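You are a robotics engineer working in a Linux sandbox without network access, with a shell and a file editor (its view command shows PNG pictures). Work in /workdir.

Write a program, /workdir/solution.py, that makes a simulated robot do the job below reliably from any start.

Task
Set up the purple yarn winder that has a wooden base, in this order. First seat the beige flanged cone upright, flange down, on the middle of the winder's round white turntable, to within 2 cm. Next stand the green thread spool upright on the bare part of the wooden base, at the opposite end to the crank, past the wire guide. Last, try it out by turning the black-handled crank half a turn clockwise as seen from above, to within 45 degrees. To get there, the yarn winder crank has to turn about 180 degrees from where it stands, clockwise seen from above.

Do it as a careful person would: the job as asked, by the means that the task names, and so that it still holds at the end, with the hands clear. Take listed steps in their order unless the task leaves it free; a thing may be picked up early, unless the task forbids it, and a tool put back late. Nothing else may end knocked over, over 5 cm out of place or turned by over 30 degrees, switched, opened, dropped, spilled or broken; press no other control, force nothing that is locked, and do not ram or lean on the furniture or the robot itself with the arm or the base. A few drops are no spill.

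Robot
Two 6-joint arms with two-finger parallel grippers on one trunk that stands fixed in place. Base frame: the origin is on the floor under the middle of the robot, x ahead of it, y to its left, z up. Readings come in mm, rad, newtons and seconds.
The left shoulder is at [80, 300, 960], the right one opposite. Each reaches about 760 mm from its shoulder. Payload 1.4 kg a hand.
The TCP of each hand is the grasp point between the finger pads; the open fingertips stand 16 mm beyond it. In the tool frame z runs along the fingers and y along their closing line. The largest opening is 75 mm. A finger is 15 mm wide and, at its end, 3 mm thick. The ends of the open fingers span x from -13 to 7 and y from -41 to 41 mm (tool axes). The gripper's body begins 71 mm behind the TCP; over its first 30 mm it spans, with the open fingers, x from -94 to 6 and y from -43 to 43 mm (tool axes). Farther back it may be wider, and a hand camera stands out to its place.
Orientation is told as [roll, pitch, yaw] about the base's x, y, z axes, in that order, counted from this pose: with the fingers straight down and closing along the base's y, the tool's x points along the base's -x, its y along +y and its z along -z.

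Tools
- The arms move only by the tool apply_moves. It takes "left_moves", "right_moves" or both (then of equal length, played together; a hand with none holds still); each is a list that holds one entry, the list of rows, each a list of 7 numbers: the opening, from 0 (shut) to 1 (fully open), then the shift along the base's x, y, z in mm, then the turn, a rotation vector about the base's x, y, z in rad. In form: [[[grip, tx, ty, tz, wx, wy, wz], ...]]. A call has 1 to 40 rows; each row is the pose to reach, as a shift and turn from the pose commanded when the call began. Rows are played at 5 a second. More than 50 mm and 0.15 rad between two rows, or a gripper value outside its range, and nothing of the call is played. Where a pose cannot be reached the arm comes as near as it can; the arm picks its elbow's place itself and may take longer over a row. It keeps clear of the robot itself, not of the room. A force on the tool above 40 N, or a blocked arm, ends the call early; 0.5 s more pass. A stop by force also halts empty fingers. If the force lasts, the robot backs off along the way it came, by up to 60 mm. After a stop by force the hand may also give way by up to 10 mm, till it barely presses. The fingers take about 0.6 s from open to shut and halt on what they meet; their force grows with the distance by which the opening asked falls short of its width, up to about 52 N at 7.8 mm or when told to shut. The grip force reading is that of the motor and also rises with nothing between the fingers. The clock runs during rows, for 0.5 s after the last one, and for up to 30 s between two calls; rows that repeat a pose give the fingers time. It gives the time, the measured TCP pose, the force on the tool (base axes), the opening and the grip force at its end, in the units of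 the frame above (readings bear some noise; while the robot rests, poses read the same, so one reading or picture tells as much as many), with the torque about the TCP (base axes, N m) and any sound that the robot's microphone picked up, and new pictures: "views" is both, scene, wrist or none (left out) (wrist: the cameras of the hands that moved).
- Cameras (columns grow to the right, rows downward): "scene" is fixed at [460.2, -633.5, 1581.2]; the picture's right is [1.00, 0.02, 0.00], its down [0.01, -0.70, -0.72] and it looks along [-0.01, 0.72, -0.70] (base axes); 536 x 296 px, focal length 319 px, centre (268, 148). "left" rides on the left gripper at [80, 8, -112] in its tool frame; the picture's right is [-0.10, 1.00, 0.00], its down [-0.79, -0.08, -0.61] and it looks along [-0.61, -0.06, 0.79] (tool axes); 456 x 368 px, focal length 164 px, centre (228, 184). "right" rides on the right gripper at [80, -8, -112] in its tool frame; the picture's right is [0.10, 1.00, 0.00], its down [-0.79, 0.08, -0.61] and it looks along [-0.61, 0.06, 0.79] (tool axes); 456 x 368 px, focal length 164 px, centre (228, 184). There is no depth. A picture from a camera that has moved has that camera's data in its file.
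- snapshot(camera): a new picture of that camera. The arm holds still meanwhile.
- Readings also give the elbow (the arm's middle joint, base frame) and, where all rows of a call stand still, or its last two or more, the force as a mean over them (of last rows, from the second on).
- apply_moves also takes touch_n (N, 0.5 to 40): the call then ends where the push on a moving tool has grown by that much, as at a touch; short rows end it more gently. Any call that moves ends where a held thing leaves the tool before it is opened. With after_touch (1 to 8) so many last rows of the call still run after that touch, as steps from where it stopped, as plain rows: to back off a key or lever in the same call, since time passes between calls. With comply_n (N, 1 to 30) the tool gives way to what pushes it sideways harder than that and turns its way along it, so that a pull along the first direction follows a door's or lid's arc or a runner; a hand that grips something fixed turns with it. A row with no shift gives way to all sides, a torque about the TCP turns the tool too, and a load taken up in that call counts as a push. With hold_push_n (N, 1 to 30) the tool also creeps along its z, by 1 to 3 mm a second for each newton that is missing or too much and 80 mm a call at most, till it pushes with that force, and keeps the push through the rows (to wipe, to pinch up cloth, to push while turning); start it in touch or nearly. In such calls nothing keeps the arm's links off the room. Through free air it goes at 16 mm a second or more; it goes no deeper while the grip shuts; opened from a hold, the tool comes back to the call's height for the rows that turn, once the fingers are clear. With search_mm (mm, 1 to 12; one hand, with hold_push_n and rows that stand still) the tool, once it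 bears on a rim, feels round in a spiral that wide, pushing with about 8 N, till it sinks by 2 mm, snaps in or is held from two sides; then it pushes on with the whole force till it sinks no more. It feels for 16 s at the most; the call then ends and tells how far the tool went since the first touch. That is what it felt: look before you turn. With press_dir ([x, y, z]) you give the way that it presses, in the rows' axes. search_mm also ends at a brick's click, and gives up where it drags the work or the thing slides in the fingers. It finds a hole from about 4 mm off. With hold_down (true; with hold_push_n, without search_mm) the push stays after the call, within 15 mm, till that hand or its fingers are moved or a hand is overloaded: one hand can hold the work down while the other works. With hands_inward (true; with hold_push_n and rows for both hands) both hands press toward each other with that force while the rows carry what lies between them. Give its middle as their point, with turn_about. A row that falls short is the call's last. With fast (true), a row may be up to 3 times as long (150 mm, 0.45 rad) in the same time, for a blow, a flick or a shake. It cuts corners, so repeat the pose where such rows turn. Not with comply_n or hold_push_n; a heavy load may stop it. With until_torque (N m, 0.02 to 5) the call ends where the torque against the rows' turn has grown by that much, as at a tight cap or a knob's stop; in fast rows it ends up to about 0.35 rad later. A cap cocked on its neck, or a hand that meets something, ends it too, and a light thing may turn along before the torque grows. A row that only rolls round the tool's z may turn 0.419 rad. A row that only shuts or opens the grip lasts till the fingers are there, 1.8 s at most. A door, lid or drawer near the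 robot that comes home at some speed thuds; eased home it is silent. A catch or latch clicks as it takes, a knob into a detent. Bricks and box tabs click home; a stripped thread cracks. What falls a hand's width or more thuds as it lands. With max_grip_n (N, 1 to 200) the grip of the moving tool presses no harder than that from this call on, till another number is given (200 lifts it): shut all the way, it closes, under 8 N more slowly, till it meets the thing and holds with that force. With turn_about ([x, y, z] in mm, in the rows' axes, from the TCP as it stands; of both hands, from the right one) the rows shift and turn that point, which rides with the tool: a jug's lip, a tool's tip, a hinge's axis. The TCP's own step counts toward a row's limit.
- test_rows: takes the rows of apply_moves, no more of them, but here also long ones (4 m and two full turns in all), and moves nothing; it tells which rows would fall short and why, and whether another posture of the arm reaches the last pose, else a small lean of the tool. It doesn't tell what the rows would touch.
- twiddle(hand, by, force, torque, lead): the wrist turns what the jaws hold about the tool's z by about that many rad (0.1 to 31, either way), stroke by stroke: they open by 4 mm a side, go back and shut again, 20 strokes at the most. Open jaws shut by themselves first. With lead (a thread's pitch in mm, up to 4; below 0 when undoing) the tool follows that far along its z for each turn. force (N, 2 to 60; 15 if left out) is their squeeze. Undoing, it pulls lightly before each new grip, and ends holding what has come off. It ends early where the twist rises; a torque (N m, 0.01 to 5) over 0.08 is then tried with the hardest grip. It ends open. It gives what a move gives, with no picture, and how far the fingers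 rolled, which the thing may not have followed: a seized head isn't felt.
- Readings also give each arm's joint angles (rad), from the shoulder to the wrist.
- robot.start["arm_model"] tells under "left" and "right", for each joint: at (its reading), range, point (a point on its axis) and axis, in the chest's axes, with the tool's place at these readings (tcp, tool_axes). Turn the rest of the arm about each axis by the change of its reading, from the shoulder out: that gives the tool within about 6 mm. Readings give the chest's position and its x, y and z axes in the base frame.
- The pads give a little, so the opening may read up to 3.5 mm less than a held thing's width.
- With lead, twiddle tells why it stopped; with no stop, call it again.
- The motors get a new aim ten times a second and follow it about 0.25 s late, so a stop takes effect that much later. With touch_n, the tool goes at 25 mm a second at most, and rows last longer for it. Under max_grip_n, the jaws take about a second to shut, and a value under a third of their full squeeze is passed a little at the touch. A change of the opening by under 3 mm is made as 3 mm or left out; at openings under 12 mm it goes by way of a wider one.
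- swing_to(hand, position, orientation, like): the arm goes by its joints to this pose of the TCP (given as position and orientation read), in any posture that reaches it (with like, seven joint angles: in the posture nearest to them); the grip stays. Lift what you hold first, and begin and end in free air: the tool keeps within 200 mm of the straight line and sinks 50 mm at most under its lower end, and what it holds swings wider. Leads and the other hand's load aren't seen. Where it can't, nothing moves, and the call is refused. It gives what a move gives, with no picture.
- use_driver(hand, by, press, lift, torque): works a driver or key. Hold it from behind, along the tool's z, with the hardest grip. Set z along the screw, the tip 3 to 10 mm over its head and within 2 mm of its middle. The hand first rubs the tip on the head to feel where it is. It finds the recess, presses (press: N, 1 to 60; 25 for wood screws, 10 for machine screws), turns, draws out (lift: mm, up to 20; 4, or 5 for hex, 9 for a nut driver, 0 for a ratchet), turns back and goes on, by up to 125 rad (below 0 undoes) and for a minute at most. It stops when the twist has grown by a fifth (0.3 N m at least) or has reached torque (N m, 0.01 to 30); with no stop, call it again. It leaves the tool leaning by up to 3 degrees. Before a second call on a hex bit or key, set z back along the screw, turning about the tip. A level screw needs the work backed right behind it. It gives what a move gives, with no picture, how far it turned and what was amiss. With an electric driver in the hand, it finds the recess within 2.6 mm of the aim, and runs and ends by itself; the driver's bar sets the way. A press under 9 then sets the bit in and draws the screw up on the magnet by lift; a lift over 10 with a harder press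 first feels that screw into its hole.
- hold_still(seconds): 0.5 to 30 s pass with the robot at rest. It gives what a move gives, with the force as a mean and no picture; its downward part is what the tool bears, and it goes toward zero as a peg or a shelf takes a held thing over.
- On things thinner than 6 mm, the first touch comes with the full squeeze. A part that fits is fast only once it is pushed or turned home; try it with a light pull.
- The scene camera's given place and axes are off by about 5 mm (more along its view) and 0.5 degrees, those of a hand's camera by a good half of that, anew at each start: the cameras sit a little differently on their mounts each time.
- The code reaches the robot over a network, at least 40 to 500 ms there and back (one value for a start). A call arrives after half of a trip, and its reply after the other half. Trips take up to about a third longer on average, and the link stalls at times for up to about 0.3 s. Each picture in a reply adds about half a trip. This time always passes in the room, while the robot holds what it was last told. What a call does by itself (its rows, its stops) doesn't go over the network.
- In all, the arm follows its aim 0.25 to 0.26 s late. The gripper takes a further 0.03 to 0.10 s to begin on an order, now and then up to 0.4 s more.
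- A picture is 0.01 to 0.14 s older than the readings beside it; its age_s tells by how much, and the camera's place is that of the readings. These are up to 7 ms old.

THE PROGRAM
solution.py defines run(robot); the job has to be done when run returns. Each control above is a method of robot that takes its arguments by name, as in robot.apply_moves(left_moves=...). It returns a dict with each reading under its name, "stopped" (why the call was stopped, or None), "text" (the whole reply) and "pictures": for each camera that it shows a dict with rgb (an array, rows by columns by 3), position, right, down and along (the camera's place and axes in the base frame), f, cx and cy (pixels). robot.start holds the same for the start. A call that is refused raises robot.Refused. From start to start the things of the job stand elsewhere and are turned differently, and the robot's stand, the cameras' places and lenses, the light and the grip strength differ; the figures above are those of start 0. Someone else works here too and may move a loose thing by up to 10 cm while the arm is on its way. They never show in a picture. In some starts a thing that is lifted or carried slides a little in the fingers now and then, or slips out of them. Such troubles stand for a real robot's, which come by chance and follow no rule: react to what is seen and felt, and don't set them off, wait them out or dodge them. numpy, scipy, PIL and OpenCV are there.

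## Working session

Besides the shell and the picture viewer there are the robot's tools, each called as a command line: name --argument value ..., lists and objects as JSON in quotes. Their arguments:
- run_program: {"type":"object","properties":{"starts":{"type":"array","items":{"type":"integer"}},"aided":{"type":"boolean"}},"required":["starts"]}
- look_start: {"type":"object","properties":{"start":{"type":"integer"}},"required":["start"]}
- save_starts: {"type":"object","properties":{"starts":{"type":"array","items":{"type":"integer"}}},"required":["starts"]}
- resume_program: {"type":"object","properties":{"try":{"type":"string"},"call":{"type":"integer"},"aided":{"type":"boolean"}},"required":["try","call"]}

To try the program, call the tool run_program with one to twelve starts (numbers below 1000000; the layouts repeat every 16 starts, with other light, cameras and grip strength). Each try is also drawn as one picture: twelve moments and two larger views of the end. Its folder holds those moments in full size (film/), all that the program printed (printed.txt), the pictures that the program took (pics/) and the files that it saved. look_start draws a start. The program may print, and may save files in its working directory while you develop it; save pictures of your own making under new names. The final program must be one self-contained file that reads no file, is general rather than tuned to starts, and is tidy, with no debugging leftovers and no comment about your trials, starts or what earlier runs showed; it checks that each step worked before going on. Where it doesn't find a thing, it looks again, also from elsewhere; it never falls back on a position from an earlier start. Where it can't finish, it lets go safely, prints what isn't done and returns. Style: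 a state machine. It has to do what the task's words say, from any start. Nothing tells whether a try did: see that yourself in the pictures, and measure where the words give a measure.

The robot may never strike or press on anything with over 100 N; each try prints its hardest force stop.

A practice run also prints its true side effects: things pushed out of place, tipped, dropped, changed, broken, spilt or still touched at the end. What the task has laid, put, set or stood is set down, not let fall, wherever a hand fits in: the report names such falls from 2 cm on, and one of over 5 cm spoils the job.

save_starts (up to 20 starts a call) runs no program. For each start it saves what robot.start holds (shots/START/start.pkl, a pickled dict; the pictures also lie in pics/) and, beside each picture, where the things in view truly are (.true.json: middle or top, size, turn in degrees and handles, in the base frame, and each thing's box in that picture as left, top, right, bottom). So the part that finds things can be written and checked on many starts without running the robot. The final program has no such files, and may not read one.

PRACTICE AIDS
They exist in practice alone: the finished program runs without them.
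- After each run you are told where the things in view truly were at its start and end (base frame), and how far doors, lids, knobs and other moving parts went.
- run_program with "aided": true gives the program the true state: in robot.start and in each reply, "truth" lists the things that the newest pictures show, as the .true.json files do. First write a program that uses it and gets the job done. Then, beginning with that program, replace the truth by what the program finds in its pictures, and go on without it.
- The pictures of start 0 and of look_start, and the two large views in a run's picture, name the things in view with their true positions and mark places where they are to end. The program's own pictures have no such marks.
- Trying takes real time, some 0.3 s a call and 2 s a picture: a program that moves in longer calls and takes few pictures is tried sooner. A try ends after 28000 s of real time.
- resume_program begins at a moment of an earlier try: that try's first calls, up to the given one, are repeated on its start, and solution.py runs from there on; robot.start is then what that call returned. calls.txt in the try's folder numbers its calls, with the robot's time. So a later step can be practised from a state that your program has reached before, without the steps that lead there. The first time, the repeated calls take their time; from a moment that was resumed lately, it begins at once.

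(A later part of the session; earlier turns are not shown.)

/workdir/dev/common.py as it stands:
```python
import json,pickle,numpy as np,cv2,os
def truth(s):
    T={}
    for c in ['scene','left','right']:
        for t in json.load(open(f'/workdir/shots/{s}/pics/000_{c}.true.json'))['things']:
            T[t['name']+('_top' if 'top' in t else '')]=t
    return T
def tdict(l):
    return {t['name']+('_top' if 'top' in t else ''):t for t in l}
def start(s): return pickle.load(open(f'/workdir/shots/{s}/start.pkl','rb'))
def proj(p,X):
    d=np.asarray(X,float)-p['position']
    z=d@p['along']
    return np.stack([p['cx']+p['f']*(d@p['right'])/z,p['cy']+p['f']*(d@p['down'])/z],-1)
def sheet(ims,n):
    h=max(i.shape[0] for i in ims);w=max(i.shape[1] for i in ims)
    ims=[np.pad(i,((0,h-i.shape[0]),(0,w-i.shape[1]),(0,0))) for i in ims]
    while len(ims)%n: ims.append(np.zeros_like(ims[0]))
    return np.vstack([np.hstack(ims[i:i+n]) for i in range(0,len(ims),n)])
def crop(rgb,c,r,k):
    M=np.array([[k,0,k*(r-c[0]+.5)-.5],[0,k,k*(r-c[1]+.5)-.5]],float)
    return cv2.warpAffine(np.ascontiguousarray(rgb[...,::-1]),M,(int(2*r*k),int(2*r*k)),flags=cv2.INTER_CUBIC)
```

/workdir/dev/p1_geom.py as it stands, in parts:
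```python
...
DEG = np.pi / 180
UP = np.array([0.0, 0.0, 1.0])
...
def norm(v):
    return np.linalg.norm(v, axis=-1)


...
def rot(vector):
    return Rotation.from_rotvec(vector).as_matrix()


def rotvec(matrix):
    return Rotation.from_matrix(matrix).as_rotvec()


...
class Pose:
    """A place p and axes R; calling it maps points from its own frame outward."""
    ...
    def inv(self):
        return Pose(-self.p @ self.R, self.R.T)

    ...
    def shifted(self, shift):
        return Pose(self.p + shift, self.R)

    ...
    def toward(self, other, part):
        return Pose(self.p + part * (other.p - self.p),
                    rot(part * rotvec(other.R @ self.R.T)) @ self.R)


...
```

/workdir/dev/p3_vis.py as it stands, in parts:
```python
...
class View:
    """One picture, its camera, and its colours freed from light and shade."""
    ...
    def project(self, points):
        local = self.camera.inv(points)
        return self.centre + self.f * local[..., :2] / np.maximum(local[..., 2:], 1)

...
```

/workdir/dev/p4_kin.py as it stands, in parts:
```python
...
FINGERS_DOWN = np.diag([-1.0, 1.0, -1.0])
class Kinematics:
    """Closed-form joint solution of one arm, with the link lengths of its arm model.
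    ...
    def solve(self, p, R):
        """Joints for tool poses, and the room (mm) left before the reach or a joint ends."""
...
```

run_program --starts '[1]' --aided true

```text
start 1: the program ran to its end; ended at 54 s after 31 calls; force stops 0; side effects: none; picture: runs/003_start1/film.png
truly, at the start (base frame, mm): yarn cone middle [632.0, -201.0, 909.0], turned 10.0 degrees; yarn winder spindle top [665.0, 155.0, 942.0], turned -179.0 degrees; thread spool middle [787.0, -261.0, 902.0], turned 64.0 degrees; yarn winder's yarn stand top [668.0, 30.0, 890.0], turned -179.0 degrees; yarn winder crank middle [632.0, 249.0, 959.0], turned to -0.0 degrees (shut 0.0, open 360.0); tumble dryer start button middle [574.0, -238.0, 754.0], slid to -0.0 (shut 0.0, open 2.0); tumble dryer power button middle [571.0, -133.0, 754.0], slid to -0.0 (shut 0.0, open 2.0); tumble dryer water tank middle [637.0, 207.0, 762.0], slid to 0.0 (shut 0.0, open 200.0); yarn winder middle [665.0, 140.0, 946.0], turned -179.0 degrees; yarn winder spindle middle [665.0, 155.0, 939.0], turned to -0.0 degrees (shut 0.0, open 360.0); washing machine soap drawer middle [682.0, -435.0, 764.0], slid to 0.0 (shut 0.0, open 200.0); tumble dryer program dial middle [559.0, 22.0, 770.0], turned to -0.0 degrees (shut 0.0, open 315.0); stain brush middle [681.0, -500.0, 891.0], turned -89.0 degrees; washing machine program dial middle [595.0, -617.0, 770.0], turned to -0.0 degrees (shut 0.0, open 315.0); flannel middle [735.0, 510.0, 877.0], its own corners [[867.0, 647.0, 877.0], [607.0, 644.0, 877.0], [607.0, 381.0, 877.0], [867.0, 384.0, 877.0]], 100% lying open
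truly, at the end (base frame, mm): yarn cone middle [632.0, -201.0, 909.0], turned 10.0 degrees; yarn winder spindle top [675.0, 155.0, 942.0], turned -20.0 degrees; thread spool middle [787.0, -261.0, 902.0], turned 64.0 degrees; yarn winder's yarn stand top [672.0, 30.0, 890.0], turned 178.0 degrees; yarn winder crank middle [683.0, 280.0, 959.0], turned to 99.0 degrees (shut 0.0, open 360.0); yarn winder spindle middle [675.0, 155.0, 939.0], turned to 197.9 degrees (shut 0.0, open 360.0); yarn winder middle [675.0, 140.0, 946.0], turned 178.0 degrees; tumble dryer water tank middle [637.0, 207.0, 762.0], slid to 0.0 (shut 0.0, open 200.0); flannel middle [735.0, 510.0, 877.0], its own corners [[867.0, 647.0, 877.0], [607.0, 644.0, 877.0], [607.0, 381.0, 877.0], [867.0, 384.0, 877.0]], 100% lying open; tumble dryer start button middle [574.0, -238.0, 754.0], slid to -0.0 (shut 0.0, open 2.0); stain brush middle [681.0, -500.0, 891.0], turned -89.0 degrees; tumble dryer program dial middle [559.0, 22.0, 770.0], turned to -0.0 degrees (shut 0.0, open 315.0); tumble dryer power button middle [571.0, -133.0, 754.0], slid to -0.0 (shut 0.0, open 2.0); lint roller middle [1015.0, 138.0, 900.0], turned -89.0 degrees; washing machine soap drawer middle [682.0, -435.0, 764.0], slid to 0.0 (shut 0.0, open 200.0); pair of sports socks middle [1028.0, 439.0, 900.0], turned -89.0 degrees
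truly, parts that move: yarn winder crank turns from 0 (shut) to 360 (open) degrees: -0 at the start, -0 to 107.5 on the way, 99 at the end; tumble dryer start button slides from 0 (shut) to 2 (open) mm: -0 at the start, -0 to -0 on the way, -0 at the end; tumble dryer power button slides from 0 (shut) to 2 (open) mm: -0 at the start, -0 to -0 on the way, -0 at the end; tumble dryer water tank slides from 0 (shut) to 200 (open) mm: 0 at the start, 0 to 0 on the way, 0 at the end; yarn winder spindle turns from 0 (shut) to 360 (open) degrees: -0 at the start, -0 to 11.4 on the way, 11.4 at the end; washing machine soap drawer slides from 0 (shut) to 200 (open) mm: 0 at the start, 0 to 0 on the way, 0 at the end; tumble dryer program dial turns from 0 (shut) to 315 (open) degrees: -0 at the start, -0 to -0 on the way, -0 at the end; washing machine program dial turns from 0 (shut) to 315 (open) degrees: -0 at the start, -0 to -0 on the way, -0 at the end
2.6 45.6] [-0.7 -4.3  0.3] F [-2.2, 1.1, 8.0] w 74.9 0.0 None
   camera height 12.935579482376852
cam28 right 21.9 cmd [ 760. -385.  902.] err [ 6.6  2.2 56. ] [-0.8 -5.5  0.3] F [-3.9, 0.5, 8.0] w 74.9 0.1 None
   camera height 12.844742645296606
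 right 24.0 cmd [ 760. -385. 1054.] err [  1.9   1.9 -13.2] [-0.1  0.7  0.3] F [2.9, -0.1, -0.6] w 74.9 0.1 None
 right 26.9 cmd [ 450. -300. 1060.] err [ 1.7 -1.3  0.1] [ 0.  -0.3  0.1] F [1.1, -1.0, 0.5] w 74.9 0.1 None
h70 left 28.6 cmd [ 559.9  253.  1010.2] err [-5.3  0.7 -1.3] [-0.1  0.6  0.1] F [-4.4, 0.4, -1.1] w 74.9 0.0 None
h0 left 30.2 cmd [622.3 247.3 975.3] err [-5.   0.6  0.9] [-0.1  0.4  0.2] F [-7.9, 1.6, -0.8] w 74.9 0.0 None
shut left 36.0 cmd [622.3 247.3 975.3] err [-2.9  0.4  2.2] [-0.2  0.1 -0. ] F [-2.9, 1.3, -0.3] w 15.6 12.2 None
a20 left 37.6 cmd [624.3 262.8 975.3] err [ -4.6 -10.6   1.9] [-0.6  0.3 -1.5] F [-5.8, -1.3, -0.4] w 15.6 12.2 None
    3.5 [-2.7 -1.2 -7.2] [665.0, 140.0, 946.0]
a40 left 39.0 cmd [631.5 276.7 975.3] err [-10.3 -21.    1.1] [-1.6  1.5 -3.3] F [-9.3, -2.7, 0.8] w 16.0 12.5 None
    5.7 [-3.2 -2.7 -6.4] [666.0, 140.0, 946.0]
a60 left 40.5 cmd [643.  287.3 975.3] err [-10.1 -17.9   1. ] [-1.7  1.6 -2.9] F [-9.3, -2.6, 0.0] w 15.6 11.9 None
    18.1 [-4.9 -1.4 -6.3] [670.0, 144.0, 946.0]
a80 left 42.2 cmd [657.5 293.3 975.3] err [ -9.1 -11.5   0.8] [-1.5  1.4 -1.8] F [-8.9, -1.2, 0.1] w 15.2 9.6 None
    32.7 [-7.4 -0.8 -6.1] [675.0, 145.0, 946.0]
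a100 left 43.7 cmd [673.1 294.  975.3] err [-6.5 -1.9  1.2] [-0.3  1.1 -0. ] F [-9.0, -0.2, 0.3] w 14.8 5.7 None
    56.5 [-11.6   1.9  -6.5] [676.0, 146.0, 946.0]
a120 left 45.3 cmd [688.  289.3 975.3] err [-5.1  5.5  1. ] [0.4 0.9 0.7] F [-15.0, 1.5, 0.1] w 14.1 9.0 None
    75.0 [-13.9   4.2  -6.3] [676.0, 146.0, 946.0]
a140 left 47.0 cmd [700.5 279.8 975.3] err [-4.  14.7  0.9] [1.  0.5 1.4] F [-15.9, 1.8, -0.5] w 13.7 7.3 None
    89.7 [-16.5   5.5  -6.2] [676.0, 146.0, 946.0]
a160 left 48.5 cmd [708.9 266.6 975.3] err [-2.8 26.3  1.3] [2.  0.3 2.7] F [-8.7, 3.8, 0.5] w 13.7 6.3 None
    100.2 [-18.1   6.1  -6.6] [676.0, 145.0, 946.0]
a180 left 49.9 cmd [712.3 251.3 975.3] err [-0.6 35.1  1.4] [ 2.8 -0.1  4. ] F [-8.2, 5.5, -0.1] w 13.7 5.2 None
    106.8 [-18.7   6.6  -6.7] [675.0, 141.0, 946.0]
open left 51.6 cmd [712.3 251.3 975.3] err [-0.5  4.9  2.5] [ 1.2 -0.4  0.4] F [3.3, 0.1, 1.7] w 74.5 0.6 None
off left 53.4 cmd [ 672.3  251.3 1045.3] err [ 0.5  5.3 -4.6] [0.7 0.2 0.7] F [-8.4, 1.4, -5.6] w 74.5 0.1 None
```

```bash
cd /workdir/dev && head -28 ../runs/003_start1/printed.txt | cut -c1-150 | paste - - | cut -c1-190; cat > z.py <<'E'
from common import *
L={r['tag']:r for r in pickle.load(open('../runs/003_start1/log.pkl','rb'))}
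ims=[]
for t in('cam84','cam28','h0','a180'):
    r=L[t];p=r['pictures']['scene'];ims.append(crop(p['rgb'],proj(p,r[r['hand']+'_position'])+[-20,0],56,4))
for t in('shut','a60','a120','a180'):
    r=L[t];ims.append(crop(r['pictures']['left']['rgb'][::-1,::-1],(228,184),112,2))
cv2.imwrite('v.png',sheet(ims,4))
for t in L:
    if t[:1]=='a':print(t,L[t]['left_torque'])
E
python3 z.py
```

```text
 right 1.4 cmd [ 393.7 -299.4  974.8] err [ 1.1  0.  -5.9] [-0.   0.9 -0. ] F [0.4, -0.5, -2.7] w 74.9 0.0 None	 right 3.8 cmd [ 450. -300. 1060.] err [1.5 0.5 0.3] [0.1 0.6 0.1] F [2.8, -1.
 left 5.3 cmd [397.9 301.2 976. ] err [ 0.  -0.4 -5.4] [ 0.   0.8 -0.1] F [4.9, -0.6, -0.6] w 74.9 0.0 None	 left 7.6 cmd [ 450.  300. 1060.] err [-0.3  0.4 -1.2] [ 0.1  0.5 -0.2] F [2.1, -0
cam right 10.5 cmd [ 760. -385. 1004.] err [-1.9  4.2  1.3] [-0.2  0.5  0.5] F [-12.0, 2.5, -0.7] w 74.9 0.1 None	cam100 right 11.8 cmd [ 760. -385.  974.] err [0.3 3.9 9.1] [-0.2 -0.7  0.3]
   camera height 48.32994239554171	cam92 right 12.9 cmd [ 760. -385.  966.] err [0.4 3.4 9.7] [-0.2 -0.7  0.3] F [0.4, 0.4, 2.5] w 74.9 0.1 None
   camera height 40.92994239554173	cam84 right 14.0 cmd [ 760. -385.  958.] err [0.5 3.5 9.9] [-0.2 -0.7  0.3] F [0.4, -0.6, 2.0] w 74.9 0.2 None
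   camera height 33.12994239554166	cam76 right 15.3 cmd [ 760. -385.  950.] err [ 0.6  3.4 10.5] [-0.2 -0.7  0.3] F [0.8, 0.2, 2.1] w 74.9 0.0 None
   camera height 25.729942395541684	cam68 right 16.4 cmd [ 760. -385.  942.] err [0.7 3.5 9.7] [-0.2 -0.7  0.3] F [1.1, 0.6, 2.0] w 74.9 0.1 None
   camera height 16.92994239554173	cam60 right 17.5 cmd [ 760. -385.  934.] err [ 1.9  3.2 15.7] [-0.3 -1.4  0.4] F [-1.1, 0.8, 3.3] w 74.9 0.1 None
   camera height 13.328275751042383	cam52 right 18.6 cmd [ 760. -385.  926.] err [ 2.9  2.7 25.4] [-0.4 -2.2  0.3] F [-0.6, 0.2, 5.0] w 74.9 0.0 None
   camera height 13.318378868061586	cam44 right 19.7 cmd [ 760. -385.  918.] err [ 4.2  2.8 35.5] [-0.5 -3.3  0.4] F [-2.4, 0.8, 5.3] w 74.9 0.1 None
   camera height 13.114491079753407	cam36 right 20.8 cmd [ 760. -385.  910.] err [ 5.1  2.6 45.6] [-0.7 -4.3  0.3] F [-2.2, 1.1, 8.0] w 74.9 0.0 None
   camera height 12.935579482376852	cam28 right 21.9 cmd [ 760. -385.  902.] err [ 6.6  2.2 56. ] [-0.8 -5.5  0.3] F [-3.9, 0.5, 8.0] w 74.9 0.1 None
   camera height 12.844742645296606	 right 24.0 cmd [ 760. -385. 1054.] err [  1.9   1.9 -13.2] [-0.1  0.7  0.3] F [2.9, -0.1, -0.6] w 74.9 0.1 None
 right 26.9 cmd [ 450. -300. 1060.] err [ 1.7 -1.3  0.1] [ 0.  -0.3  0.1] F [1.1, -1.0, 0.5] w 74.9 0.1 None	h70 left 28.6 cmd [ 559.9  253.  1010.2] err [-5.3  0.7 -1.3] [-0.1  0.6  0.1] F 
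a20 [0.09, 0.04, 0.03]
a40 [0.05, -0.08, -0.05]
a60 [-0.02, -0.04, -0.11]
a80 [-0.09, 0.19, -0.11]
a100 [-0.08, -0.02, -0.06]
a120 [-0.09, -0.13, -0.07]
a140 [-0.02, -0.08, -0.13]
a160 [-0.1, 0.12, -0.19]
a180 [0.01, 0.15, -0.07]
```

View /workdir/dev/v.png

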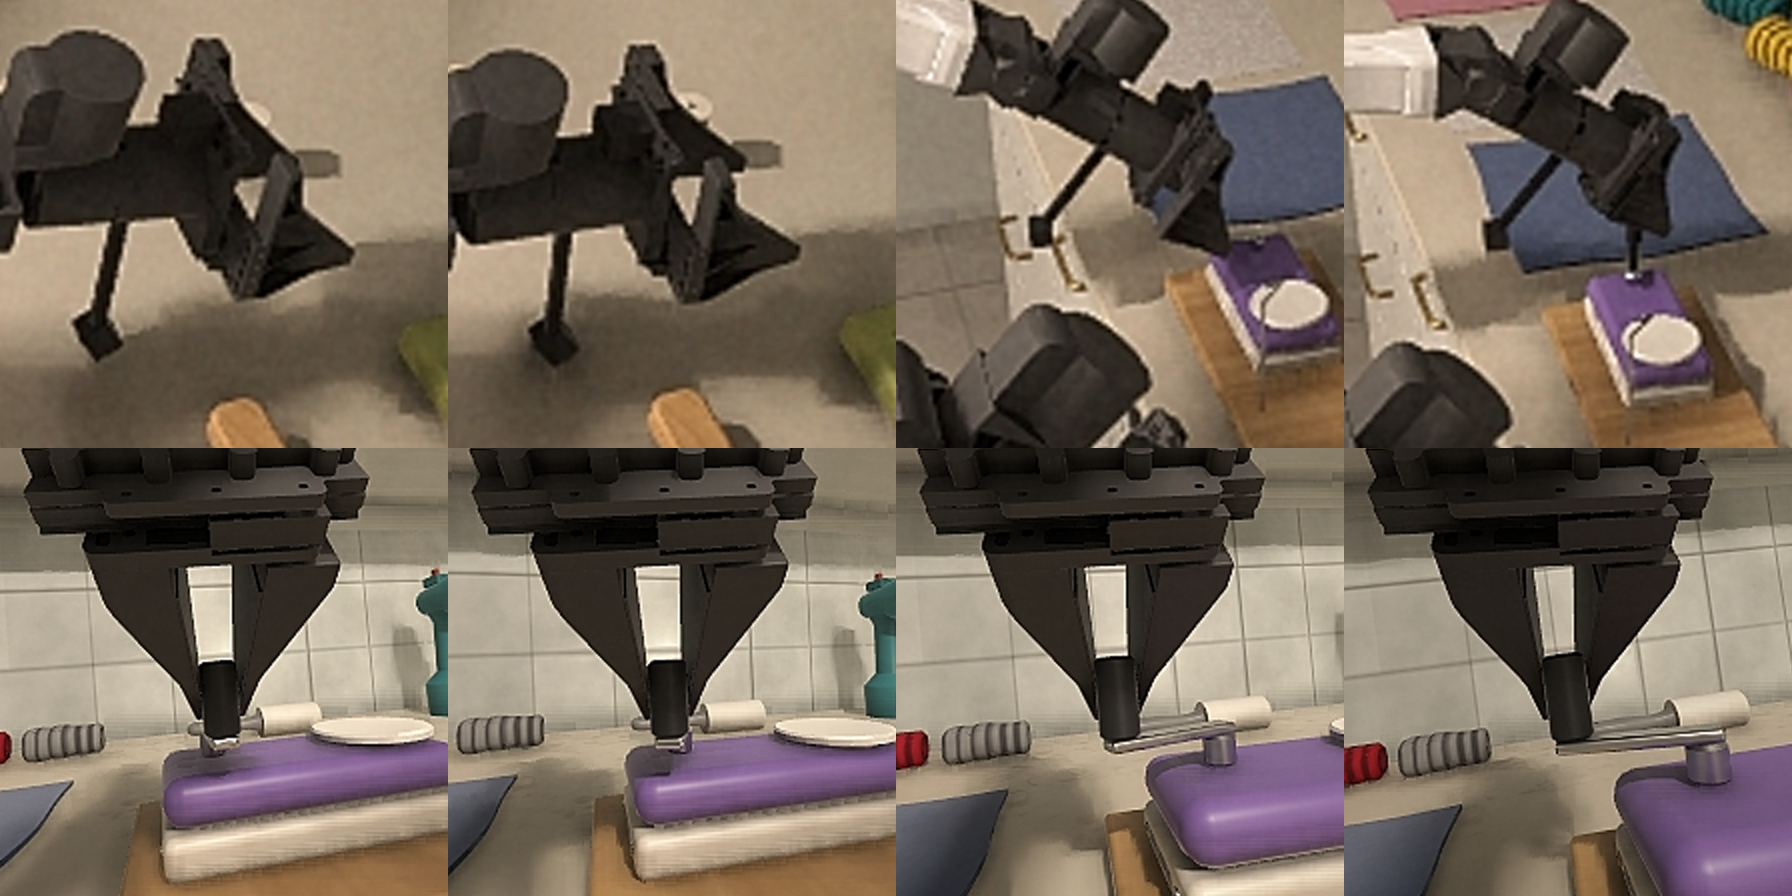

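```bash
cd /workdir/dev && cat > p5_arm.py <<'E'
class Arm:
    """Moves one soft arm along true tool poses, leading each joint by its friction lag."""

    def __init__(self, robot, side):
        self.robot, self.side, self.reply = robot, side, robot.start
        chest = Pose(robot.start["chest position"], np.transpose(robot.start["chest axes"]))
        self.kinematics = Kinematics(robot.start["arm_model"][side], chest)
        self.error = Pose()  # the true tool in the frame of the tool as read
        self.home = self.command = self.read
        self.opening = FULL_OPENING
        self.lag = np.outer([-1, 1], [0.15, 0.7, 0.8, 0.7, 0.3, 0.3]) * DEG

    @property
    def read(self):
        turn = Rotation.from_euler("xyz", self.reply[self.side + "_orientation"]).as_matrix()
        return Pose(self.reply[self.side + "_position"], turn @ FINGERS_DOWN)

    @property
    def pose(self):
        return self.read @ self.error

    @property
    def width(self):
        return self.reply[self.side + "_grip_width"]

    def joints(self, pose):
        return self.kinematics.solve(pose.p, pose.R)[0]

    def room(self, p, R):
        """How far inside the arm's range true tool poses lie."""
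        back = self.error.inv
        return self.kinematics.solve(p + R @ back.p, R @ back.R)[1]

    def play(self, commands, **options):
        """Sends commanded poses as rows. False if the robot stopped on the way."""
        for first in range(0, len(commands), 40):
            line = [self.command] + commands[first:first + 40]
            rows = [np.r_[self.opening / FULL_OPENING, pose.p - self.command.p,
                          rotvec(pose.R @ self.command.R.T)].tolist() for pose in line[1:]]
            self.reply = self.robot.apply_moves(**{self.side + "_moves": [rows]}, **options)
            self.command = line[-1]
            if "out of reach" in self.reply["text"]:
                self.command = self.read
            elif self.reply["stopped"]:
                passed = [a.toward(b, part) for a, b in zip(line, line[1:])
                          for part in np.linspace(0, 1, 9)]
                self.command = min(passed, key=lambda pose: norm(pose.p - self.read.p))
            if self.reply["stopped"]:
                return False
        return True

    def follow(self, poses, **options):
        """Goes through true tool poses, one to a row, and learns the lags from the outcome."""
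        before = last = self.joints(self.read)
        lead = self.joints(self.command) - before
        commands = [self.command]
        for pose in poses:
            joints = self.joints(pose @ self.error.inv)
            step, last = joints - last, joints
            wanted = np.where(step > 0, self.lag[1], self.lag[0])
            lead += (wanted - lead) * np.minimum(np.abs(step) / (0.12 * DEG), 1)
            commands += between(commands[-1], self.kinematics.tool(joints + lead), 48)
        if not self.play(commands[1:] + commands[-1:], **options):
            return False
        after = self.joints(self.read)
        crept = ((after - before) * np.sign(step) > 0.05 * DEG) & (np.abs(step) < 3 * DEG)
        for joint in np.flatnonzero(np.abs(step) > 0.12 * DEG):
            way, trail = int(step[joint] > 0), (last + lead - after)[joint]
            if crept[joint] or abs(trail) > abs(self.lag[way, joint]):
                self.lag[way, joint] += 0.5 * np.clip(trail - self.lag[way, joint], -0.5 * DEG, 0.5 * DEG)
        return True

    def move(self, *goals, step=30, **options):
        corners = [self.pose, *goals]
        return self.follow([pose for a, b in zip(corners, goals) for pose in between(a, b, step)],
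                           **options)

    def settle(self, goal, step=10, within=2.0):
        """Moves slowly to a pose and corrects what is left over."""
        for _ in range(3):
            if not self.move(goal, step=step):
                return False
            if norm(self.pose.p - goal.p) < within:
                break
        return True

    def grip(self, opening, force=None):
        self.opening = opening
        self.play([self.command] * 2, **({"max_grip_n": force} if force else {}))


def between(a, b, step):
    """Poses along the straight way from a to b, at most one step apart."""
    span = max(norm(b.p - a.p), 330 * norm(rotvec(b.R @ a.R.T)))
    count = max(1, int(np.ceil(span / step)))
    return [a.toward(b, (k + 1) / count) for k in range(count)]


def aim(heading, tilt):
    """Tool axes with the fingers leaning from straight down toward a heading."""
    angles = np.stack(np.broadcast_arrays(-tilt, heading), -1)
    return Rotation.from_euler("yz", angles).as_matrix() @ FINGERS_DOWN


E
cat > ex3.py <<'E'
import pickle
FULL_OPENING=75
def tdict(l): return {t['name']+('_top' if 'top' in t else ''):t for t in l}
def run(robot):
    np.set_printoptions(precision=1,suppress=True,linewidth=200)
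    T=tdict(robot.start['truth']);A=Arm(robot,'left')
    def rep(tag,g):
        T.update(tdict(A.reply['truth']))
        print(tag,'err',A.pose.p-g.p,'w',A.width,A.reply['left_gripper_force'],'ang',T['yarn winder crank']['now'],'knob',np.array(T['yarn winder crank']['handles'][0])-A.pose.p,T['yarn winder']['centre'][:2],A.reply['stopped'] or '')
    A.move(A.pose.shifted(UP*90),Pose([450,300,1060],aim(0,45*DEG)))
    R=A.command.R
    for room in (8,4,2,.5):
        q=A.joints(A.command);p=A.command.p.copy()
        while A.room(p,R)>room:p[0]+=.25
        print(room,robot.test_rows(left_moves=[[[1,*(p-A.command.p),0,0,0]]])['text'][:150])
    c=np.array(T["yarn winder crank"]['handles'][0])+[0,0,3];pv=np.array(T["yarn winder crank"]['pivot']);pv[2]=c[2]
    R=aim(-5*DEG,55*DEG)
    knob=lambda a:pv+rot(-UP*a*DEG)@(c-pv)
    g=Pose(c-R[:,2]*60,R);A.move(g);rep('hover',g)
    g=Pose(c,R);A.move(g,step=10);rep('at',g)
    A.grip(24)
    a0=0
    for a in (15,30,45,60,30,0):
        P=[Pose(knob(x),R) for x in np.linspace(a0,a,4)[1:]];A.follow(P);rep(f'cage{a}',P[-1]);a0=a
    for f in (1,2,3):
        a0=T['yarn winder crank']['now'];g=Pose(knob(a0),R);A.grip(35);A.settle(g);rep('re',g)
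        A.grip(0,f);rep(f'shut{f}',g)
        for k in range(2):
            P=[Pose(knob(x),R) for x in np.linspace(a0,a0+30,5)[1:]];A.follow(P);a0+=30;rep(f'grip{f} {a0}',P[-1])
    A.grip(35);g=A.pose.shifted([-20,0,60]);A.move(g);rep('off',g)
    print(A.lag/DEG)
    for d in([0,0,-5],[0,0,5],[5,0,0],[-5,0,0],[0,5,0],[0,-5,0],[0,0,20],[0,0,-20],[-20,0,20],[20,0,-20],[-3,2,2],[2,-3,-3]):
        g=A.pose.shifted(d);A.move(g,step=10);print(d,A.pose.p-g.p,rotvec(A.pose.R@g.R.T)/DEG)
    print(A.lag/DEG)
E
cat p1_geom.py p4_kin.py p5_arm.py ex3.py > ../solution.py
cat > z.py <<'E'
from calib import *
def tool(r,h): return Pose(r[h+'_position'],Rotation.from_euler('xyz',r[h+'_orientation']).as_matrix()@np.diag([-1.,1,-1]))
ims=[]
for s in range(16):
    r=start(s);v=View(r['pictures']['left']);m=tool(r,'left').inv@v.camera
    if s<6: print(m.p,rotvec(m.R)/DEG)
    c=v.project(tool(r,'left')([[6,37.5,16],[-10,37.5,16]]))
    im=crop(r['pictures']['left']['rgb'],(275,175),25,6)
    for x in c: cv2.circle(im,tuple(int(a) for a in (x-(250,150)+.5)*6),2,(0,0,255),-1)
    ims.append(im)
cv2.imwrite('v.png',sheet(ims[:12],6))
E
python3 z.py
```

```text
[  81.6    8.1 -110.5] [-28.6 -31.4  91.8]
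[  81.3    8.  -110.2] [-28.5 -31.3  91.8]
[  81.3    8.2 -110.4] [-28.4 -31.4  91.8]
[  81.3    8.  -110.3] [-28.4 -31.3  91.7]
[  81.1    8.1 -110.3] [-28.3 -31.5  91.7]
[  81.1    7.9 -110.5] [-28.4 -31.3  91.8]
```

run_program --starts '[1,5]' --aided true

```text
start 1: the program ran to its end; ended at 72 s after 48 calls; force stops 0; side effects: none; picture: runs/004_start1/film.png
truly, at the start (base frame, mm): yarn cone middle [632.0, -201.0, 909.0], turned 10.0 degrees; yarn winder spindle top [665.0, 155.0, 942.0], turned -179.0 degrees; thread spool middle [787.0, -261.0, 902.0], turned 64.0 degrees; yarn winder's yarn stand top [668.0, 30.0, 890.0], turned -179.0 degrees; yarn winder crank middle [632.0, 249.0, 959.0], turned to -0.0 degrees (shut 0.0, open 360.0); tumble dryer start button middle [574.0, -238.0, 754.0], slid to -0.0 (shut 0.0, open 2.0); tumble dryer power button middle [571.0, -133.0, 754.0], slid to -0.0 (shut 0.0, open 2.0); tumble dryer water tank middle [637.0, 207.0, 762.0], slid to 0.0 (shut 0.0, open 200.0); yarn winder middle [665.0, 140.0, 946.0], turned -179.0 degrees; yarn winder spindle middle [665.0, 155.0, 939.0], turned to -0.0 degrees (shut 0.0, open 360.0); washing machine soap drawer middle [682.0, -435.0, 764.0], slid to 0.0 (shut 0.0, open 200.0); tumble dryer program dial middle [559.0, 22.0, 770.0], turned to -0.0 degrees (shut 0.0, open 315.0); stain brush middle [681.0, -500.0, 891.0], turned -89.0 degrees; washing machine program dial middle [595.0, -617.0, 770.0], turned to -0.0 degrees (shut 0.0, open 315.0); flannel middle [735.0, 510.0, 877.0], its own corners [[867.0, 647.0, 877.0], [607.0, 644.0, 877.0], [607.0, 381.0, 877.0], [867.0, 384.0, 877.0]], 100% lying open
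truly, at the end (base frame, mm): yarn cone middle [632.0, -201.0, 909.0], turned 10.0 degrees; yarn winder spindle top [665.0, 155.0, 942.0], turned -140.0 degrees; thread spool middle [787.0, -261.0, 902.0], turned 64.0 degrees; yarn winder's yarn stand top [668.0, 30.0, 890.0], turned -179.0 degrees; yarn winder crank middle [691.0, 261.0, 959.0], turned to 160.8 degrees (shut 0.0, open 360.0); yarn winder spindle middle [665.0, 155.0, 939.0], turned to 321.6 degrees (shut 0.0, open 360.0); yarn winder middle [665.0, 140.0, 946.0], turned -179.0 degrees; tumble dryer start button middle [574.0, -238.0, 754.0], slid to -0.0 (shut 0.0, open 2.0); tumble dryer power button middle [571.0, -133.0, 754.0], slid to -0.0 (shut 0.0, open 2.0); tumble dryer water tank middle [637.0, 207.0, 762.0], slid to 0.0 (shut 0.0, open 200.0); flannel middle [735.0, 510.0, 877.0], its own corners [[867.0, 647.0, 877.0], [607.0, 644.0, 877.0], [607.0, 381.0, 877.0], [867.0, 384.0, 877.0]], 100% lying open; washing machine soap drawer middle [682.0, -435.0, 764.0], slid to 0.0 (shut 0.0, open 200.0); stain brush middle [681.0, -500.0, 891.0], turned -89.0 degrees; tumble dryer program dial middle [559.0, 22.0, 770.0], turned to -0.0 degrees (shut 0.0, open 315.0); lint roller middle [1015.0, 138.0, 900.0], turned -89.0 degrees; washing machine program dial middle [595.0, -617.0, 770.0], turned to -0.0 degrees (shut 0.0, open 315.0)
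truly, parts that move: yarn winder crank turns from 0 (shut) to 360 (open) degrees: -0 at the start, -0 to 160.8 on the way, 160.8 at the end; tumble dryer start button slides from 0 (shut) to 2 (open) mm: -0 at the start, -0 to -0 on the way, -0 at the end; tumble dryer power button slides from 0 (shut) to 2 (open) mm: -0 at the start, -0 to -0 on the way, -0 at the end; tumble dryer water tank slides from 0 (shut) to 200 (open) mm: 0 at the start, 0 to 0 on the way, 0 at the end; yarn winder spindle turns from 0 (shut) to 360 (open) degrees: -0 at the start, -0 to 321.6 on the way, 321.6 at the end; washing machine soap drawer slides from 0 (shut) to 200 (open) mm: 0 at the start, 0 to 0 on the way, 0 at the end; tumble dryer program dial turns from 0 (shut) to 315 (open) degrees: -0 at the start, -0 to -0 on the way, -0 at the end; washing machine program dial turns from 0 (shut) to 315 (open) degrees: -0 at the start, -0 to -0 on the way, -0 at the end

0.5 every row is in reach
hover err [2.4 1.2 2.2] w 74.9 0.2 ang -0.0 knob [ 46.6  -5.5 -39.6] [665.0, 140.0] 
at err [ 1.5 -0.7  0.3] w 74.9 0.0 ang -0.0 knob [-1.5  0.7 -3.3] [665.0, 140.0] 
cage15 err [-3.9 -5.4 -7. ] w 24.3 0.3 ang 0.6 knob [ 2.9 -5.3  4. ] [665.0, 140.0] 
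cage30 err [-3.3 -2.5 -2.1] w 24.3 0.1 ang 18.9 knob [ 0.3 -5.3 -0.9] [665.0, 140.0] 
cage45 err [-3.4 -0.4 -1. ] w 24.3 0.4 ang 35.5 knob [-0.4 -5.  -2. ] [665.0, 140.0] 
cage60 err [ 0.2 -0.3 -0.8] w 24.3 0.3 ang 48.9 knob [-6.  -4.7 -2.2] [665.0, 140.0] 
cage30 err [ 0.7  3.4 -1.1] w 24.3 0.1 ang 45.6 knob [ 7.3  6.8 -1.9] [665.0, 140.0] 
cage0 err [-0.8  8.4 -2.2] w 24.3 0.4 ang 20.3 knob [ 3.8  7.6 -0.8] [665.0, 140.0] 
re err [0.4 1.2 0.4] w 35.3 0.0 ang 20.2 knob [ 0.5 -0.9 -3.4] [665.0, 140.0] 
shut1 err [1.  1.2 0.6] w 16.0 5.9 ang 21.4 knob [-0.1  0.1 -3.6] [665.0, 140.0] 
grip1 50.3 err [-3.1 -6.1  0.1] w 16.0 5.0 ang 37.8 knob [-2.6 -1.2 -3.1] [665.0, 140.0] 
grip1 80.3 err [-0.  -2.3  0.2] w 15.6 2.5 ang 69.5 knob [-6.4 -0.7 -3.2] [665.0, 140.0] 
re err [ 0.6 -1.3  0.9] w 35.3 0.1 ang 69.5 knob [ 1.   0.9 -3.9] [665.0, 140.0] 
shut2 err [ 1.6 -1.7  2.9] w 15.6 6.4 ang 69.7 knob [ 0.   2.3 -5.9] [665.0, 140.0] 
grip2 99.5 err [-1.6  0.3  1.6] w 16.0 5.8 ang 92.8 knob [-2.9  0.  -4.6] [665.0, 140.0] 
grip2 129.5 err [ 1.  -0.2  1.9] w 15.6 4.2 ang 121.2 knob [-5.1  3.2 -4.9] [665.0, 140.0] 
re err [-0.9  1.6 -2. ] w 34.6 0.1 ang 121.2 knob [ 2.3 -2.1 -1. ] [665.0, 140.0] 
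shut3 err [-1.   0.4 -2.1] w 16.0 6.2 ang 120.5 knob [ 1.4 -0.9 -0.9] [665.0, 140.0] 
grip3 151.2 err [-2.4  1.4 -3. ] w 15.6 6.4 ang 142.1 knob [-1.1  3.2  0. ] [665.0, 140.0] 
grip3 181.2 err [ 0.6  9.3 -2.6] w 16.0 5.7 ang 160.8 knob [-2.6  5.6 -0.4] [665.0, 140.0] 
off err [ 3.6 -8.3  5.1] w 35.0 0.1 ang 160.8 knob [ 13.6  11.9 -65.9] [665.0, 140.0] 
[[-0.5 -1.3 -0.7 -0.5  0.2 -0.6]
 [ 0.4  1.1  0.6 -0.4  0.   0.3]]
[0, 0, -5] [ 0.5 -0.2  1.4] [0.  0.1 0. ]
[0, 0, 5] [3.9 0.5 3. ] [-0.1 -1.  -0. ]
[5, 0, 0] [ 2.7  0.1 -0.4] [ 0.  -0.4  0.2]
[-5, 0, 0] [ 0.  -0.8 -0.4] [-0.1  0.  -0.2]
[0, 5, 0] [-0.9  1.4  6.6] [ 0.1 -0.5  0.2]
[0, -5, 0] [ 1.2 -3.5  2.3] [-0.4 -0.3 -0.1]
[0, 0, 20] [ 0.1 -1.1 -1.2] [-0.  -0.3 -0.1]
[0, 0, -20] [0.4 0.  4.9] [-0.  -0.6 -0. ]
[-20, 0, 20] [-1.7 -2.7 -4.2] [-0.   0.6 -0.3]
[20, 0, -20] [0.5 1.6 1.6] [-0.  -0.4  0.2]
[-3, 2, 2] [ 0.2  1.5 -6.1] [0.3 0.7 0.2]
[2, -3, -3] [ 1.6 -1.9  5.8] [-0.2 -1.4  0. ]
[[-0.3 -1.3 -1.  -0.7 -0.  -0.3]
 [ 0.3  1.   0.8  0.2  0.   0.3]]

start 5: the program ran to its end; ended at 67 s after 47 calls; force stops 0; side effects: none; picture: runs/004_start5/film.png
truly, at the start (base frame, mm): yarn cone middle [563.0, -200.0, 919.0], turned -82.0 degrees; yarn winder spindle top [602.0, 208.0, 952.0], turned -174.0 degrees; thread spool middle [643.0, -218.0, 912.0], turned 94.0 degrees; yarn winder's yarn stand top [615.0, 84.0, 900.0], turned -174.0 degrees; yarn winder crank middle [562.0, 300.0, 969.0], turned to -0.0 degrees (shut 0.0, open 360.0); tumble dryer water tank middle [569.0, 280.0, 773.0], slid to 0.0 (shut 0.0, open 200.0); yarn winder middle [604.0, 193.0, 956.0], turned -174.0 degrees; tumble dryer start button middle [541.0, -169.0, 765.0], slid to -0.0 (shut 0.0, open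 2.0); yarn winder spindle middle [602.0, 208.0, 949.0], turned to -0.0 degrees (shut 0.0, open 360.0); tumble dryer program dial middle [506.0, 89.0, 781.0], turned to -0.0 degrees (shut 0.0, open 315.0); washing machine soap drawer middle [664.0, -357.0, 774.0], slid to 0.0 (shut 0.0, open 200.0); tumble dryer power button middle [530.0, -65.0, 765.0], slid to -0.0 (shut 0.0, open 2.0); stain brush middle [668.0, -422.0, 901.0], turned -84.0 degrees; washing machine program dial middle [592.0, -546.0, 781.0], turned to -0.0 degrees (shut 0.0, open 315.0); flannel middle [642.0, 589.0, 887.0], its own corners [[764.0, 736.0, 887.0], [505.0, 713.0, 887.0], [525.0, 451.0, 887.0], [784.0, 474.0, 887.0]], 100% lying open; sponge middle [683.0, -572.0, 900.0]
truly, at the end (base frame, mm): yarn cone middle [563.0, -200.0, 919.0], turned -82.0 degrees; yarn winder spindle top [602.0, 208.0, 952.0], turned -125.0 degrees; thread spool middle [643.0, -218.0, 912.0], turned 94.0 degrees; yarn winder's yarn stand top [615.0, 84.0, 900.0], turned -174.0 degrees; yarn winder crank middle [619.0, 318.0, 969.0], turned to 155.3 degrees (shut 0.0, open 360.0); yarn winder spindle middle [602.0, 208.0, 949.0], turned to 310.7 degrees (shut 0.0, open 360.0); yarn winder middle [604.0, 193.0, 956.0], turned -174.0 degrees; tumble dryer start button middle [541.0, -169.0, 765.0], slid to -0.0 (shut 0.0, open 2.0); tumble dryer water tank middle [569.0, 280.0, 773.0], slid to 0.0 (shut 0.0, open 200.0); washing machine soap drawer middle [664.0, -357.0, 774.0], slid to 0.0 (shut 0.0, open 200.0); tumble dryer power button middle [530.0, -65.0, 765.0], slid to -0.0 (shut 0.0, open 2.0); stain brush middle [668.0, -422.0, 901.0], turned -84.0 degrees; flannel middle [642.0, 589.0, 887.0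], its own corners [[764.0, 736.0, 887.0], [505.0, 713.0, 887.0], [525.0, 451.0, 887.0], [784.0, 474.0, 887.0]], 100% lying open; washing machine program dial middle [592.0, -546.0, 781.0], turned to -0.0 degrees (shut 0.0, open 315.0); tumble dryer program dial middle [506.0, 89.0, 781.0], turned to -0.0 degrees (shut 0.0, open 315.0); lint roller middle [951.0, 240.0, 910.0], turned -84.0 degrees
truly, parts that move: yarn winder crank turns from 0 (shut) to 360 (open) degrees: -0 at the start, -0 to 155.3 on the way, 155.3 at the end; tumble dryer water tank slides from 0 (shut) to 200 (open) mm: 0 at the start, 0 to 0 on the way, 0 at the end; tumble dryer start button slides from 0 (shut) to 2 (open) mm: -0 at the start, -0 to -0 on the way, -0 at the end; yarn winder spindle turns from 0 (shut) to 360 (open) degrees: -0 at the start, -0 to 310.7 on the way, 310.7 at the end; tumble dryer program dial turns from 0 (shut) to 315 (open) degrees: -0 at the start, -0 to -0 on the way, -0 at the end; washing machine soap drawer slides from 0 (shut) to 200 (open) mm: 0 at the start, 0 to 0 on the way, 0 at the end; tumble dryer power button slides from 0 (shut) to 2 (open) mm: -0 at the start, -0 to -0 on the way, -0 at the end; washing machine program dial turns from 0 (shut) to 315 (open) degrees: -0 at the start, -0 to -0 on the way, -0 at the end
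 in reach
0.5 every row is in reach
hover err [-0.6 -0.6 -3. ] w 75.0 0.0 ang -0.0 knob [ 49.6  -3.7 -34.4] [604.0, 193.0] 
at err [0.9 0.5 1.9] w 75.0 0.1 ang -0.0 knob [-0.9 -0.5 -4.9] [604.0, 193.0] 
cage15 err [-1.4 -4.4 -2. ] w 24.0 0.1 ang 0.9 knob [ 1.2 -6.4 -1. ] [604.0, 193.0] 
cage30 err [-3.  -3.  -1.8] w 24.0 0.4 ang 17.4 knob [ 0.5 -6.2 -1.2] [604.0, 193.0] 
cage45 err [-1.9 -1.5 -1.7] w 24.0 0.2 ang 34.0 knob [-2.7 -5.8 -1.3] [604.0, 193.0] 
cage60 err [-0.9 -0.5 -0.7] w 24.0 0.1 ang 48.8 knob [-5.3 -6.  -2.3] [604.0, 193.0] 
cage30 err [-0.4  4.2 -3.5] w 24.0 0.3 ang 44.5 knob [5.9 5.6 0.5] [604.0, 193.0] 
cage0 err [-2.2  6.5 -3.2] w 24.2 0.5 ang 15.4 knob [2.2 5.5 0.2] [604.0, 193.0] 
re err [ 1.2 -0.8  0.6] w 35.2 0.0 ang 15.1 knob [-1.5  0.7 -3.6] [604.0, 193.0] 
shut1 err [ 1.3 -0.9  0.7] w 15.8 5.5 ang 14.9 knob [-1.6  0.8 -3.7] [604.0, 193.0] 
grip1 45.4 err [-1.5 -5.8  0.5] w 16.0 4.8 ang 33.1 knob [-3.3 -2.7 -3.5] [604.0, 193.0] 
grip1 75.4 err [-1.1 -2.9  0.5] w 16.0 4.3 ang 63.0 knob [-7.7 -2.4 -3.5] [604.0, 193.0] 
re err [ 0.3 -0.8  0. ] w 34.8 0.2 ang 63.0 knob [-0.4  0.  -3. ] [604.0, 193.0] 
shut2 err [ 0.8 -0.9  1.4] w 15.8 6.1 ang 63.1 knob [-0.9  1.1 -4.4] [604.0, 193.0] 
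grip2 93.0 err [0.  0.9 0.9] w 15.8 5.2 ang 88.7 knob [-3.4 -2.1 -3.9] [604.0, 193.0] 
grip2 123.0 err [-0.5  0.1  0.9] w 16.0 4.8 ang 113.7 knob [-5.8  2.4 -3.9] [604.0, 193.0] 
re err [2.1 3.7 2.7] w 34.8 0.1 ang 113.8 knob [-1.6 -3.9 -5.7] [604.0, 193.0] 
shut3 err [ 1.7  1.4 -1.6] w 16.0 6.1 ang 113.7 knob [-1.2 -1.6 -1.4] [604.0, 193.0] 
grip3 143.7 err [-1.2  2.9 -1.5] w 16.0 6.1 ang 134.0 knob [-4.1  1.4 -1.5] [604.0, 193.0] 
grip3 173.7 err [ 0.1 11.8 -1.3] w 16.0 6.0 ang 152.8 knob [-7.3  2.3 -1.7] [604.0, 193.0] 
off err [1.6 0.  9.7] w 34.8 0.1 ang 155.3 knob [  9.4  11.8 -71.7] [604.0, 193.0] 
[[-0.8 -0.8 -0.5 -0.5  0.4 -0.9]
 [ 0.3  0.9  0.5 -0.4 -0.2  0.1]]
[0, 0, -5] [ 0.4  0.2 -0.7] [0.  0.  0.1]
[0, 0, 5] [2.1 0.1 1.4] [ 0.  -0.3 -0. ]
[5, 0, 0] [ 1.8 -0.8 -2.3] [-0.2 -0.1 -0.4]
[-5, 0, 0] [ 1.   0.7 -1.6] [-0.   0.1  0.1]
[0, 5, 0] [-0.1  1.5 -0.2] [0.2 0.  0.5]
[0, -5, 0] [-0.2 -6.2 -1.9] [-0.6  0.2 -0.3]
[0, 0, 20] [ 1.2 -0.8  0.8] [-0.  -0.7 -0.1]
[0, 0, -20] [-1.1 -0.3 -1.8] [-0.1  0.3  0. ]
[-20, 0, 20] [1.4 2.3 2.2] [ 0.1 -0.3  0.3]
[20, 0, -20] [ 0.1 -2.1 -2.3] [-0.2  0.4  0. ]
[-3, 2, 2] [-2.4  1.1 -5.3] [0.2 0.6 0.4]
[2, -3, -3] [ 1.2 -2.3  3.1] [-0.6 -0.6  0.1]
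[[-0.4 -0.8 -0.6 -0.3  0.4 -0.4]
 [ 0.3  0.8  0.3  0.3 -0.1  0.1]]
```

View /workdir/dev/v.png

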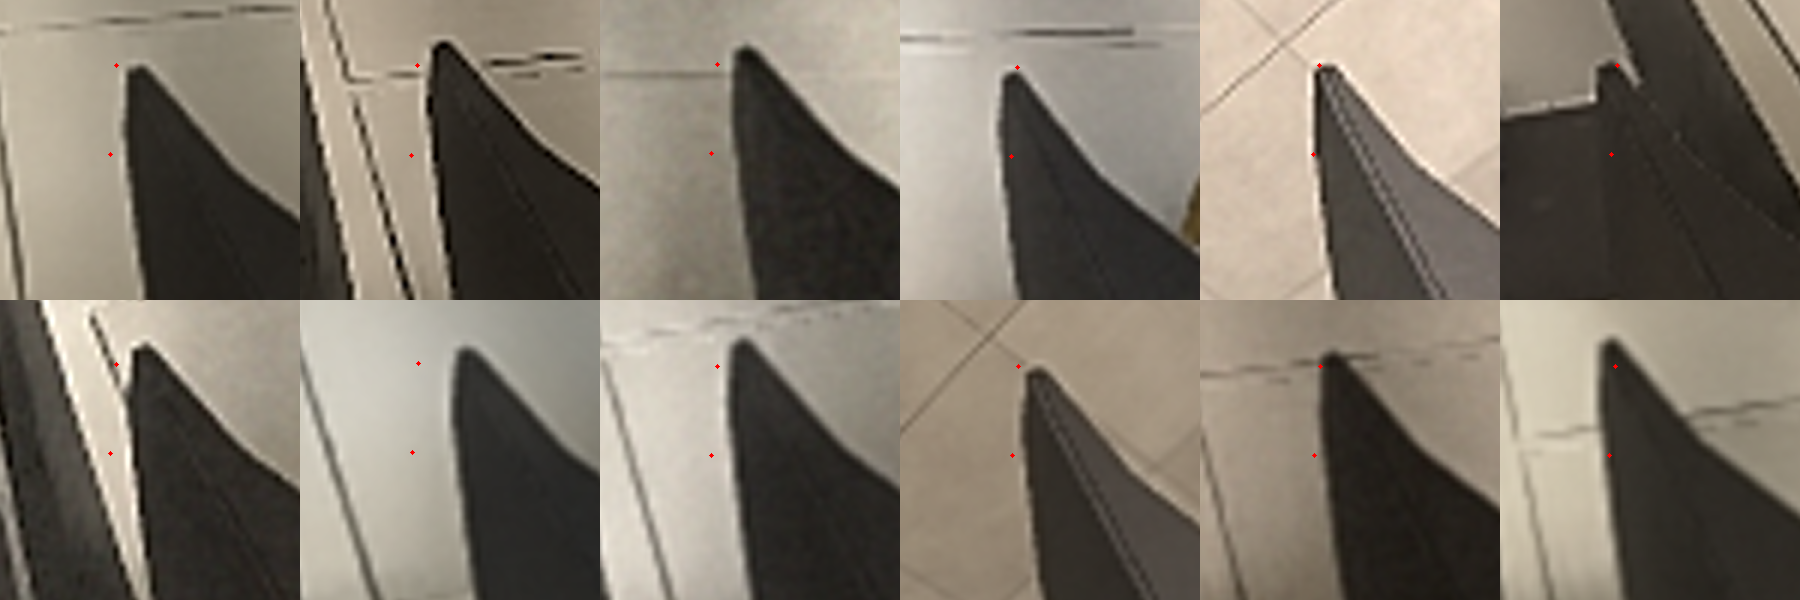

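```bash
cd /workdir/dev && cat > ex4.py <<'E'
import pickle
FULL_OPENING=75
def run(robot):
    out={}
    for side in('left','right'):
        A=Arm(robot,side);y=A.read.p[1]
        a=A.command.shifted(UP*90);b=Pose([600,y,1040],aim(0,50*DEG));m=Pose([450,y,1060],aim(0,45*DEG))
        A.play(between(A.command,a,35)+between(a,m,35)+between(m,b,35),views='wrist');pic=dict(A.reply)
        q0=A.joints(A.command);log=[]
        rng=np.random.default_rng(0)
        seq=[np.array([1,1,-1,1,1,1])*x for x in np.r_[np.arange(0,2.5,.3),np.arange(2.4,-2.5,-.3),np.arange(-2.4,1,.3)]]
        seq+=[rng.uniform(-3,3,6) for _ in range(25)]
        for k,d in enumerate(seq):
            g=A.kinematics.tool(q0+d*DEG);A.play(between(A.command,g,10)+[g])
            log.append(np.r_[d,(A.joints(A.read)-q0)/DEG])
        out[side]=(np.array(log),pic)
    pickle.dump(out,open('log.pkl','wb'))
E
cat p1_geom.py p4_kin.py p5_arm.py ex4.py > ../solution.py
```

```text
(no output)
```

run_program --starts '[12]' --aided true

```text
start 12: the program ran to its end; ended at 189 s after 128 calls; force stops 0; side effects: none; picture: runs/005_start12/film.png
truly, at the start (base frame, mm): yarn cone middle [701.0, -263.0, 922.0], turned -179.0 degrees; yarn winder spindle top [632.0, -10.0, 955.0], turned 174.0 degrees; thread spool middle [589.0, -424.0, 915.0], turned -37.0 degrees; yarn winder's yarn stand top [620.0, -135.0, 903.0], turned 174.0 degrees; yarn winder crank middle [611.0, 87.0, 972.0], turned to -0.0 degrees (shut 0.0, open 360.0); tumble dryer power button middle [507.0, -260.0, 768.0], slid to -0.0 (shut 0.0, open 2.0); tumble dryer program dial middle [514.0, -105.0, 784.0], turned to -0.0 degrees (shut 0.0, open 315.0); tumble dryer water tank middle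 [614.0, 69.0, 776.0], slid to 0.0 (shut 0.0, open 200.0); washing machine soap drawer middle [580.0, -573.0, 777.0], slid to 0.0 (shut 0.0, open 200.0); flannel middle [748.0, 358.0, 890.0], its own corners [[896.0, 477.0, 890.0], [638.0, 506.0, 890.0], [605.0, 246.0, 890.0], [863.0, 216.0, 890.0]], 100% lying open; yarn winder spindle middle [632.0, -10.0, 952.0], turned to -0.0 degrees (shut 0.0, open 360.0); yarn winder middle [631.0, -25.0, 959.0], turned 174.0 degrees
truly, at the end (base frame, mm): yarn cone middle [701.0, -263.0, 922.0], turned -179.0 degrees; thread spool middle [589.0, -424.0, 915.0], turned -37.0 degrees; yarn winder's yarn stand top [620.0, -135.0, 903.0], turned 174.0 degrees; yarn winder crank middle [611.0, 87.0, 972.0], turned to -0.0 degrees (shut 0.0, open 360.0); flannel middle [748.0, 358.0, 890.0], its own corners [[896.0, 477.0, 890.0], [638.0, 506.0, 890.0], [605.0, 246.0, 890.0], [863.0, 216.0, 890.0]], 100% lying open; yarn winder spindle middle [632.0, -10.0, 952.0], turned to -0.0 degrees (shut 0.0, open 360.0); yarn winder middle [631.0, -25.0, 959.0], turned 174.0 degrees; hand steamer middle [939.0, -444.0, 1021.0], turned -96.0 degrees; bar of laundry soap middle [730.0, -648.0, 901.0], turned -96.0 degrees; handkerchief middle [777.0, 656.0, 888.0], its own corners [[926.0, 776.0, 888.0], [667.0, 805.0, 888.0], [634.0, 544.0, 888.0], [893.0, 515.0, 888.0]], 100% lying open
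truly, parts that move: yarn winder crank turns from 0 (shut) to 360 (open) degrees: -0 at the start, -0 to -0 on the way, -0 at the end; tumble dryer power button slides from 0 (shut) to 2 (open) mm: -0 at the start, -0 to -0 on the way, -0 at the end; tumble dryer program dial turns from 0 (shut) to 315 (open) degrees: -0 at the start, -0 to -0 on the way, -0 at the end; tumble dryer water tank slides from 0 (shut) to 200 (open) mm: 0 at the start, 0 to 0 on the way, 0 at the end; washing machine soap drawer slides from 0 (shut) to 200 (open) mm: 0 at the start, 0 to 0 on the way, 0 at the end; yarn winder spindle turns from 0 (shut) to 360 (open) degrees: -0 at the start, -0 to -0 on the way, -0 at the end; laundry chest duster drawer slides from 0 (shut) to 394 (open) mm: 0 at the start, 0 to 0 on the way, 0 at the end; yarn winder spindle turns from 0 (shut) to 360 (open) degrees: -0 at the start, -0 to -0 on the way, -0 at the end
```

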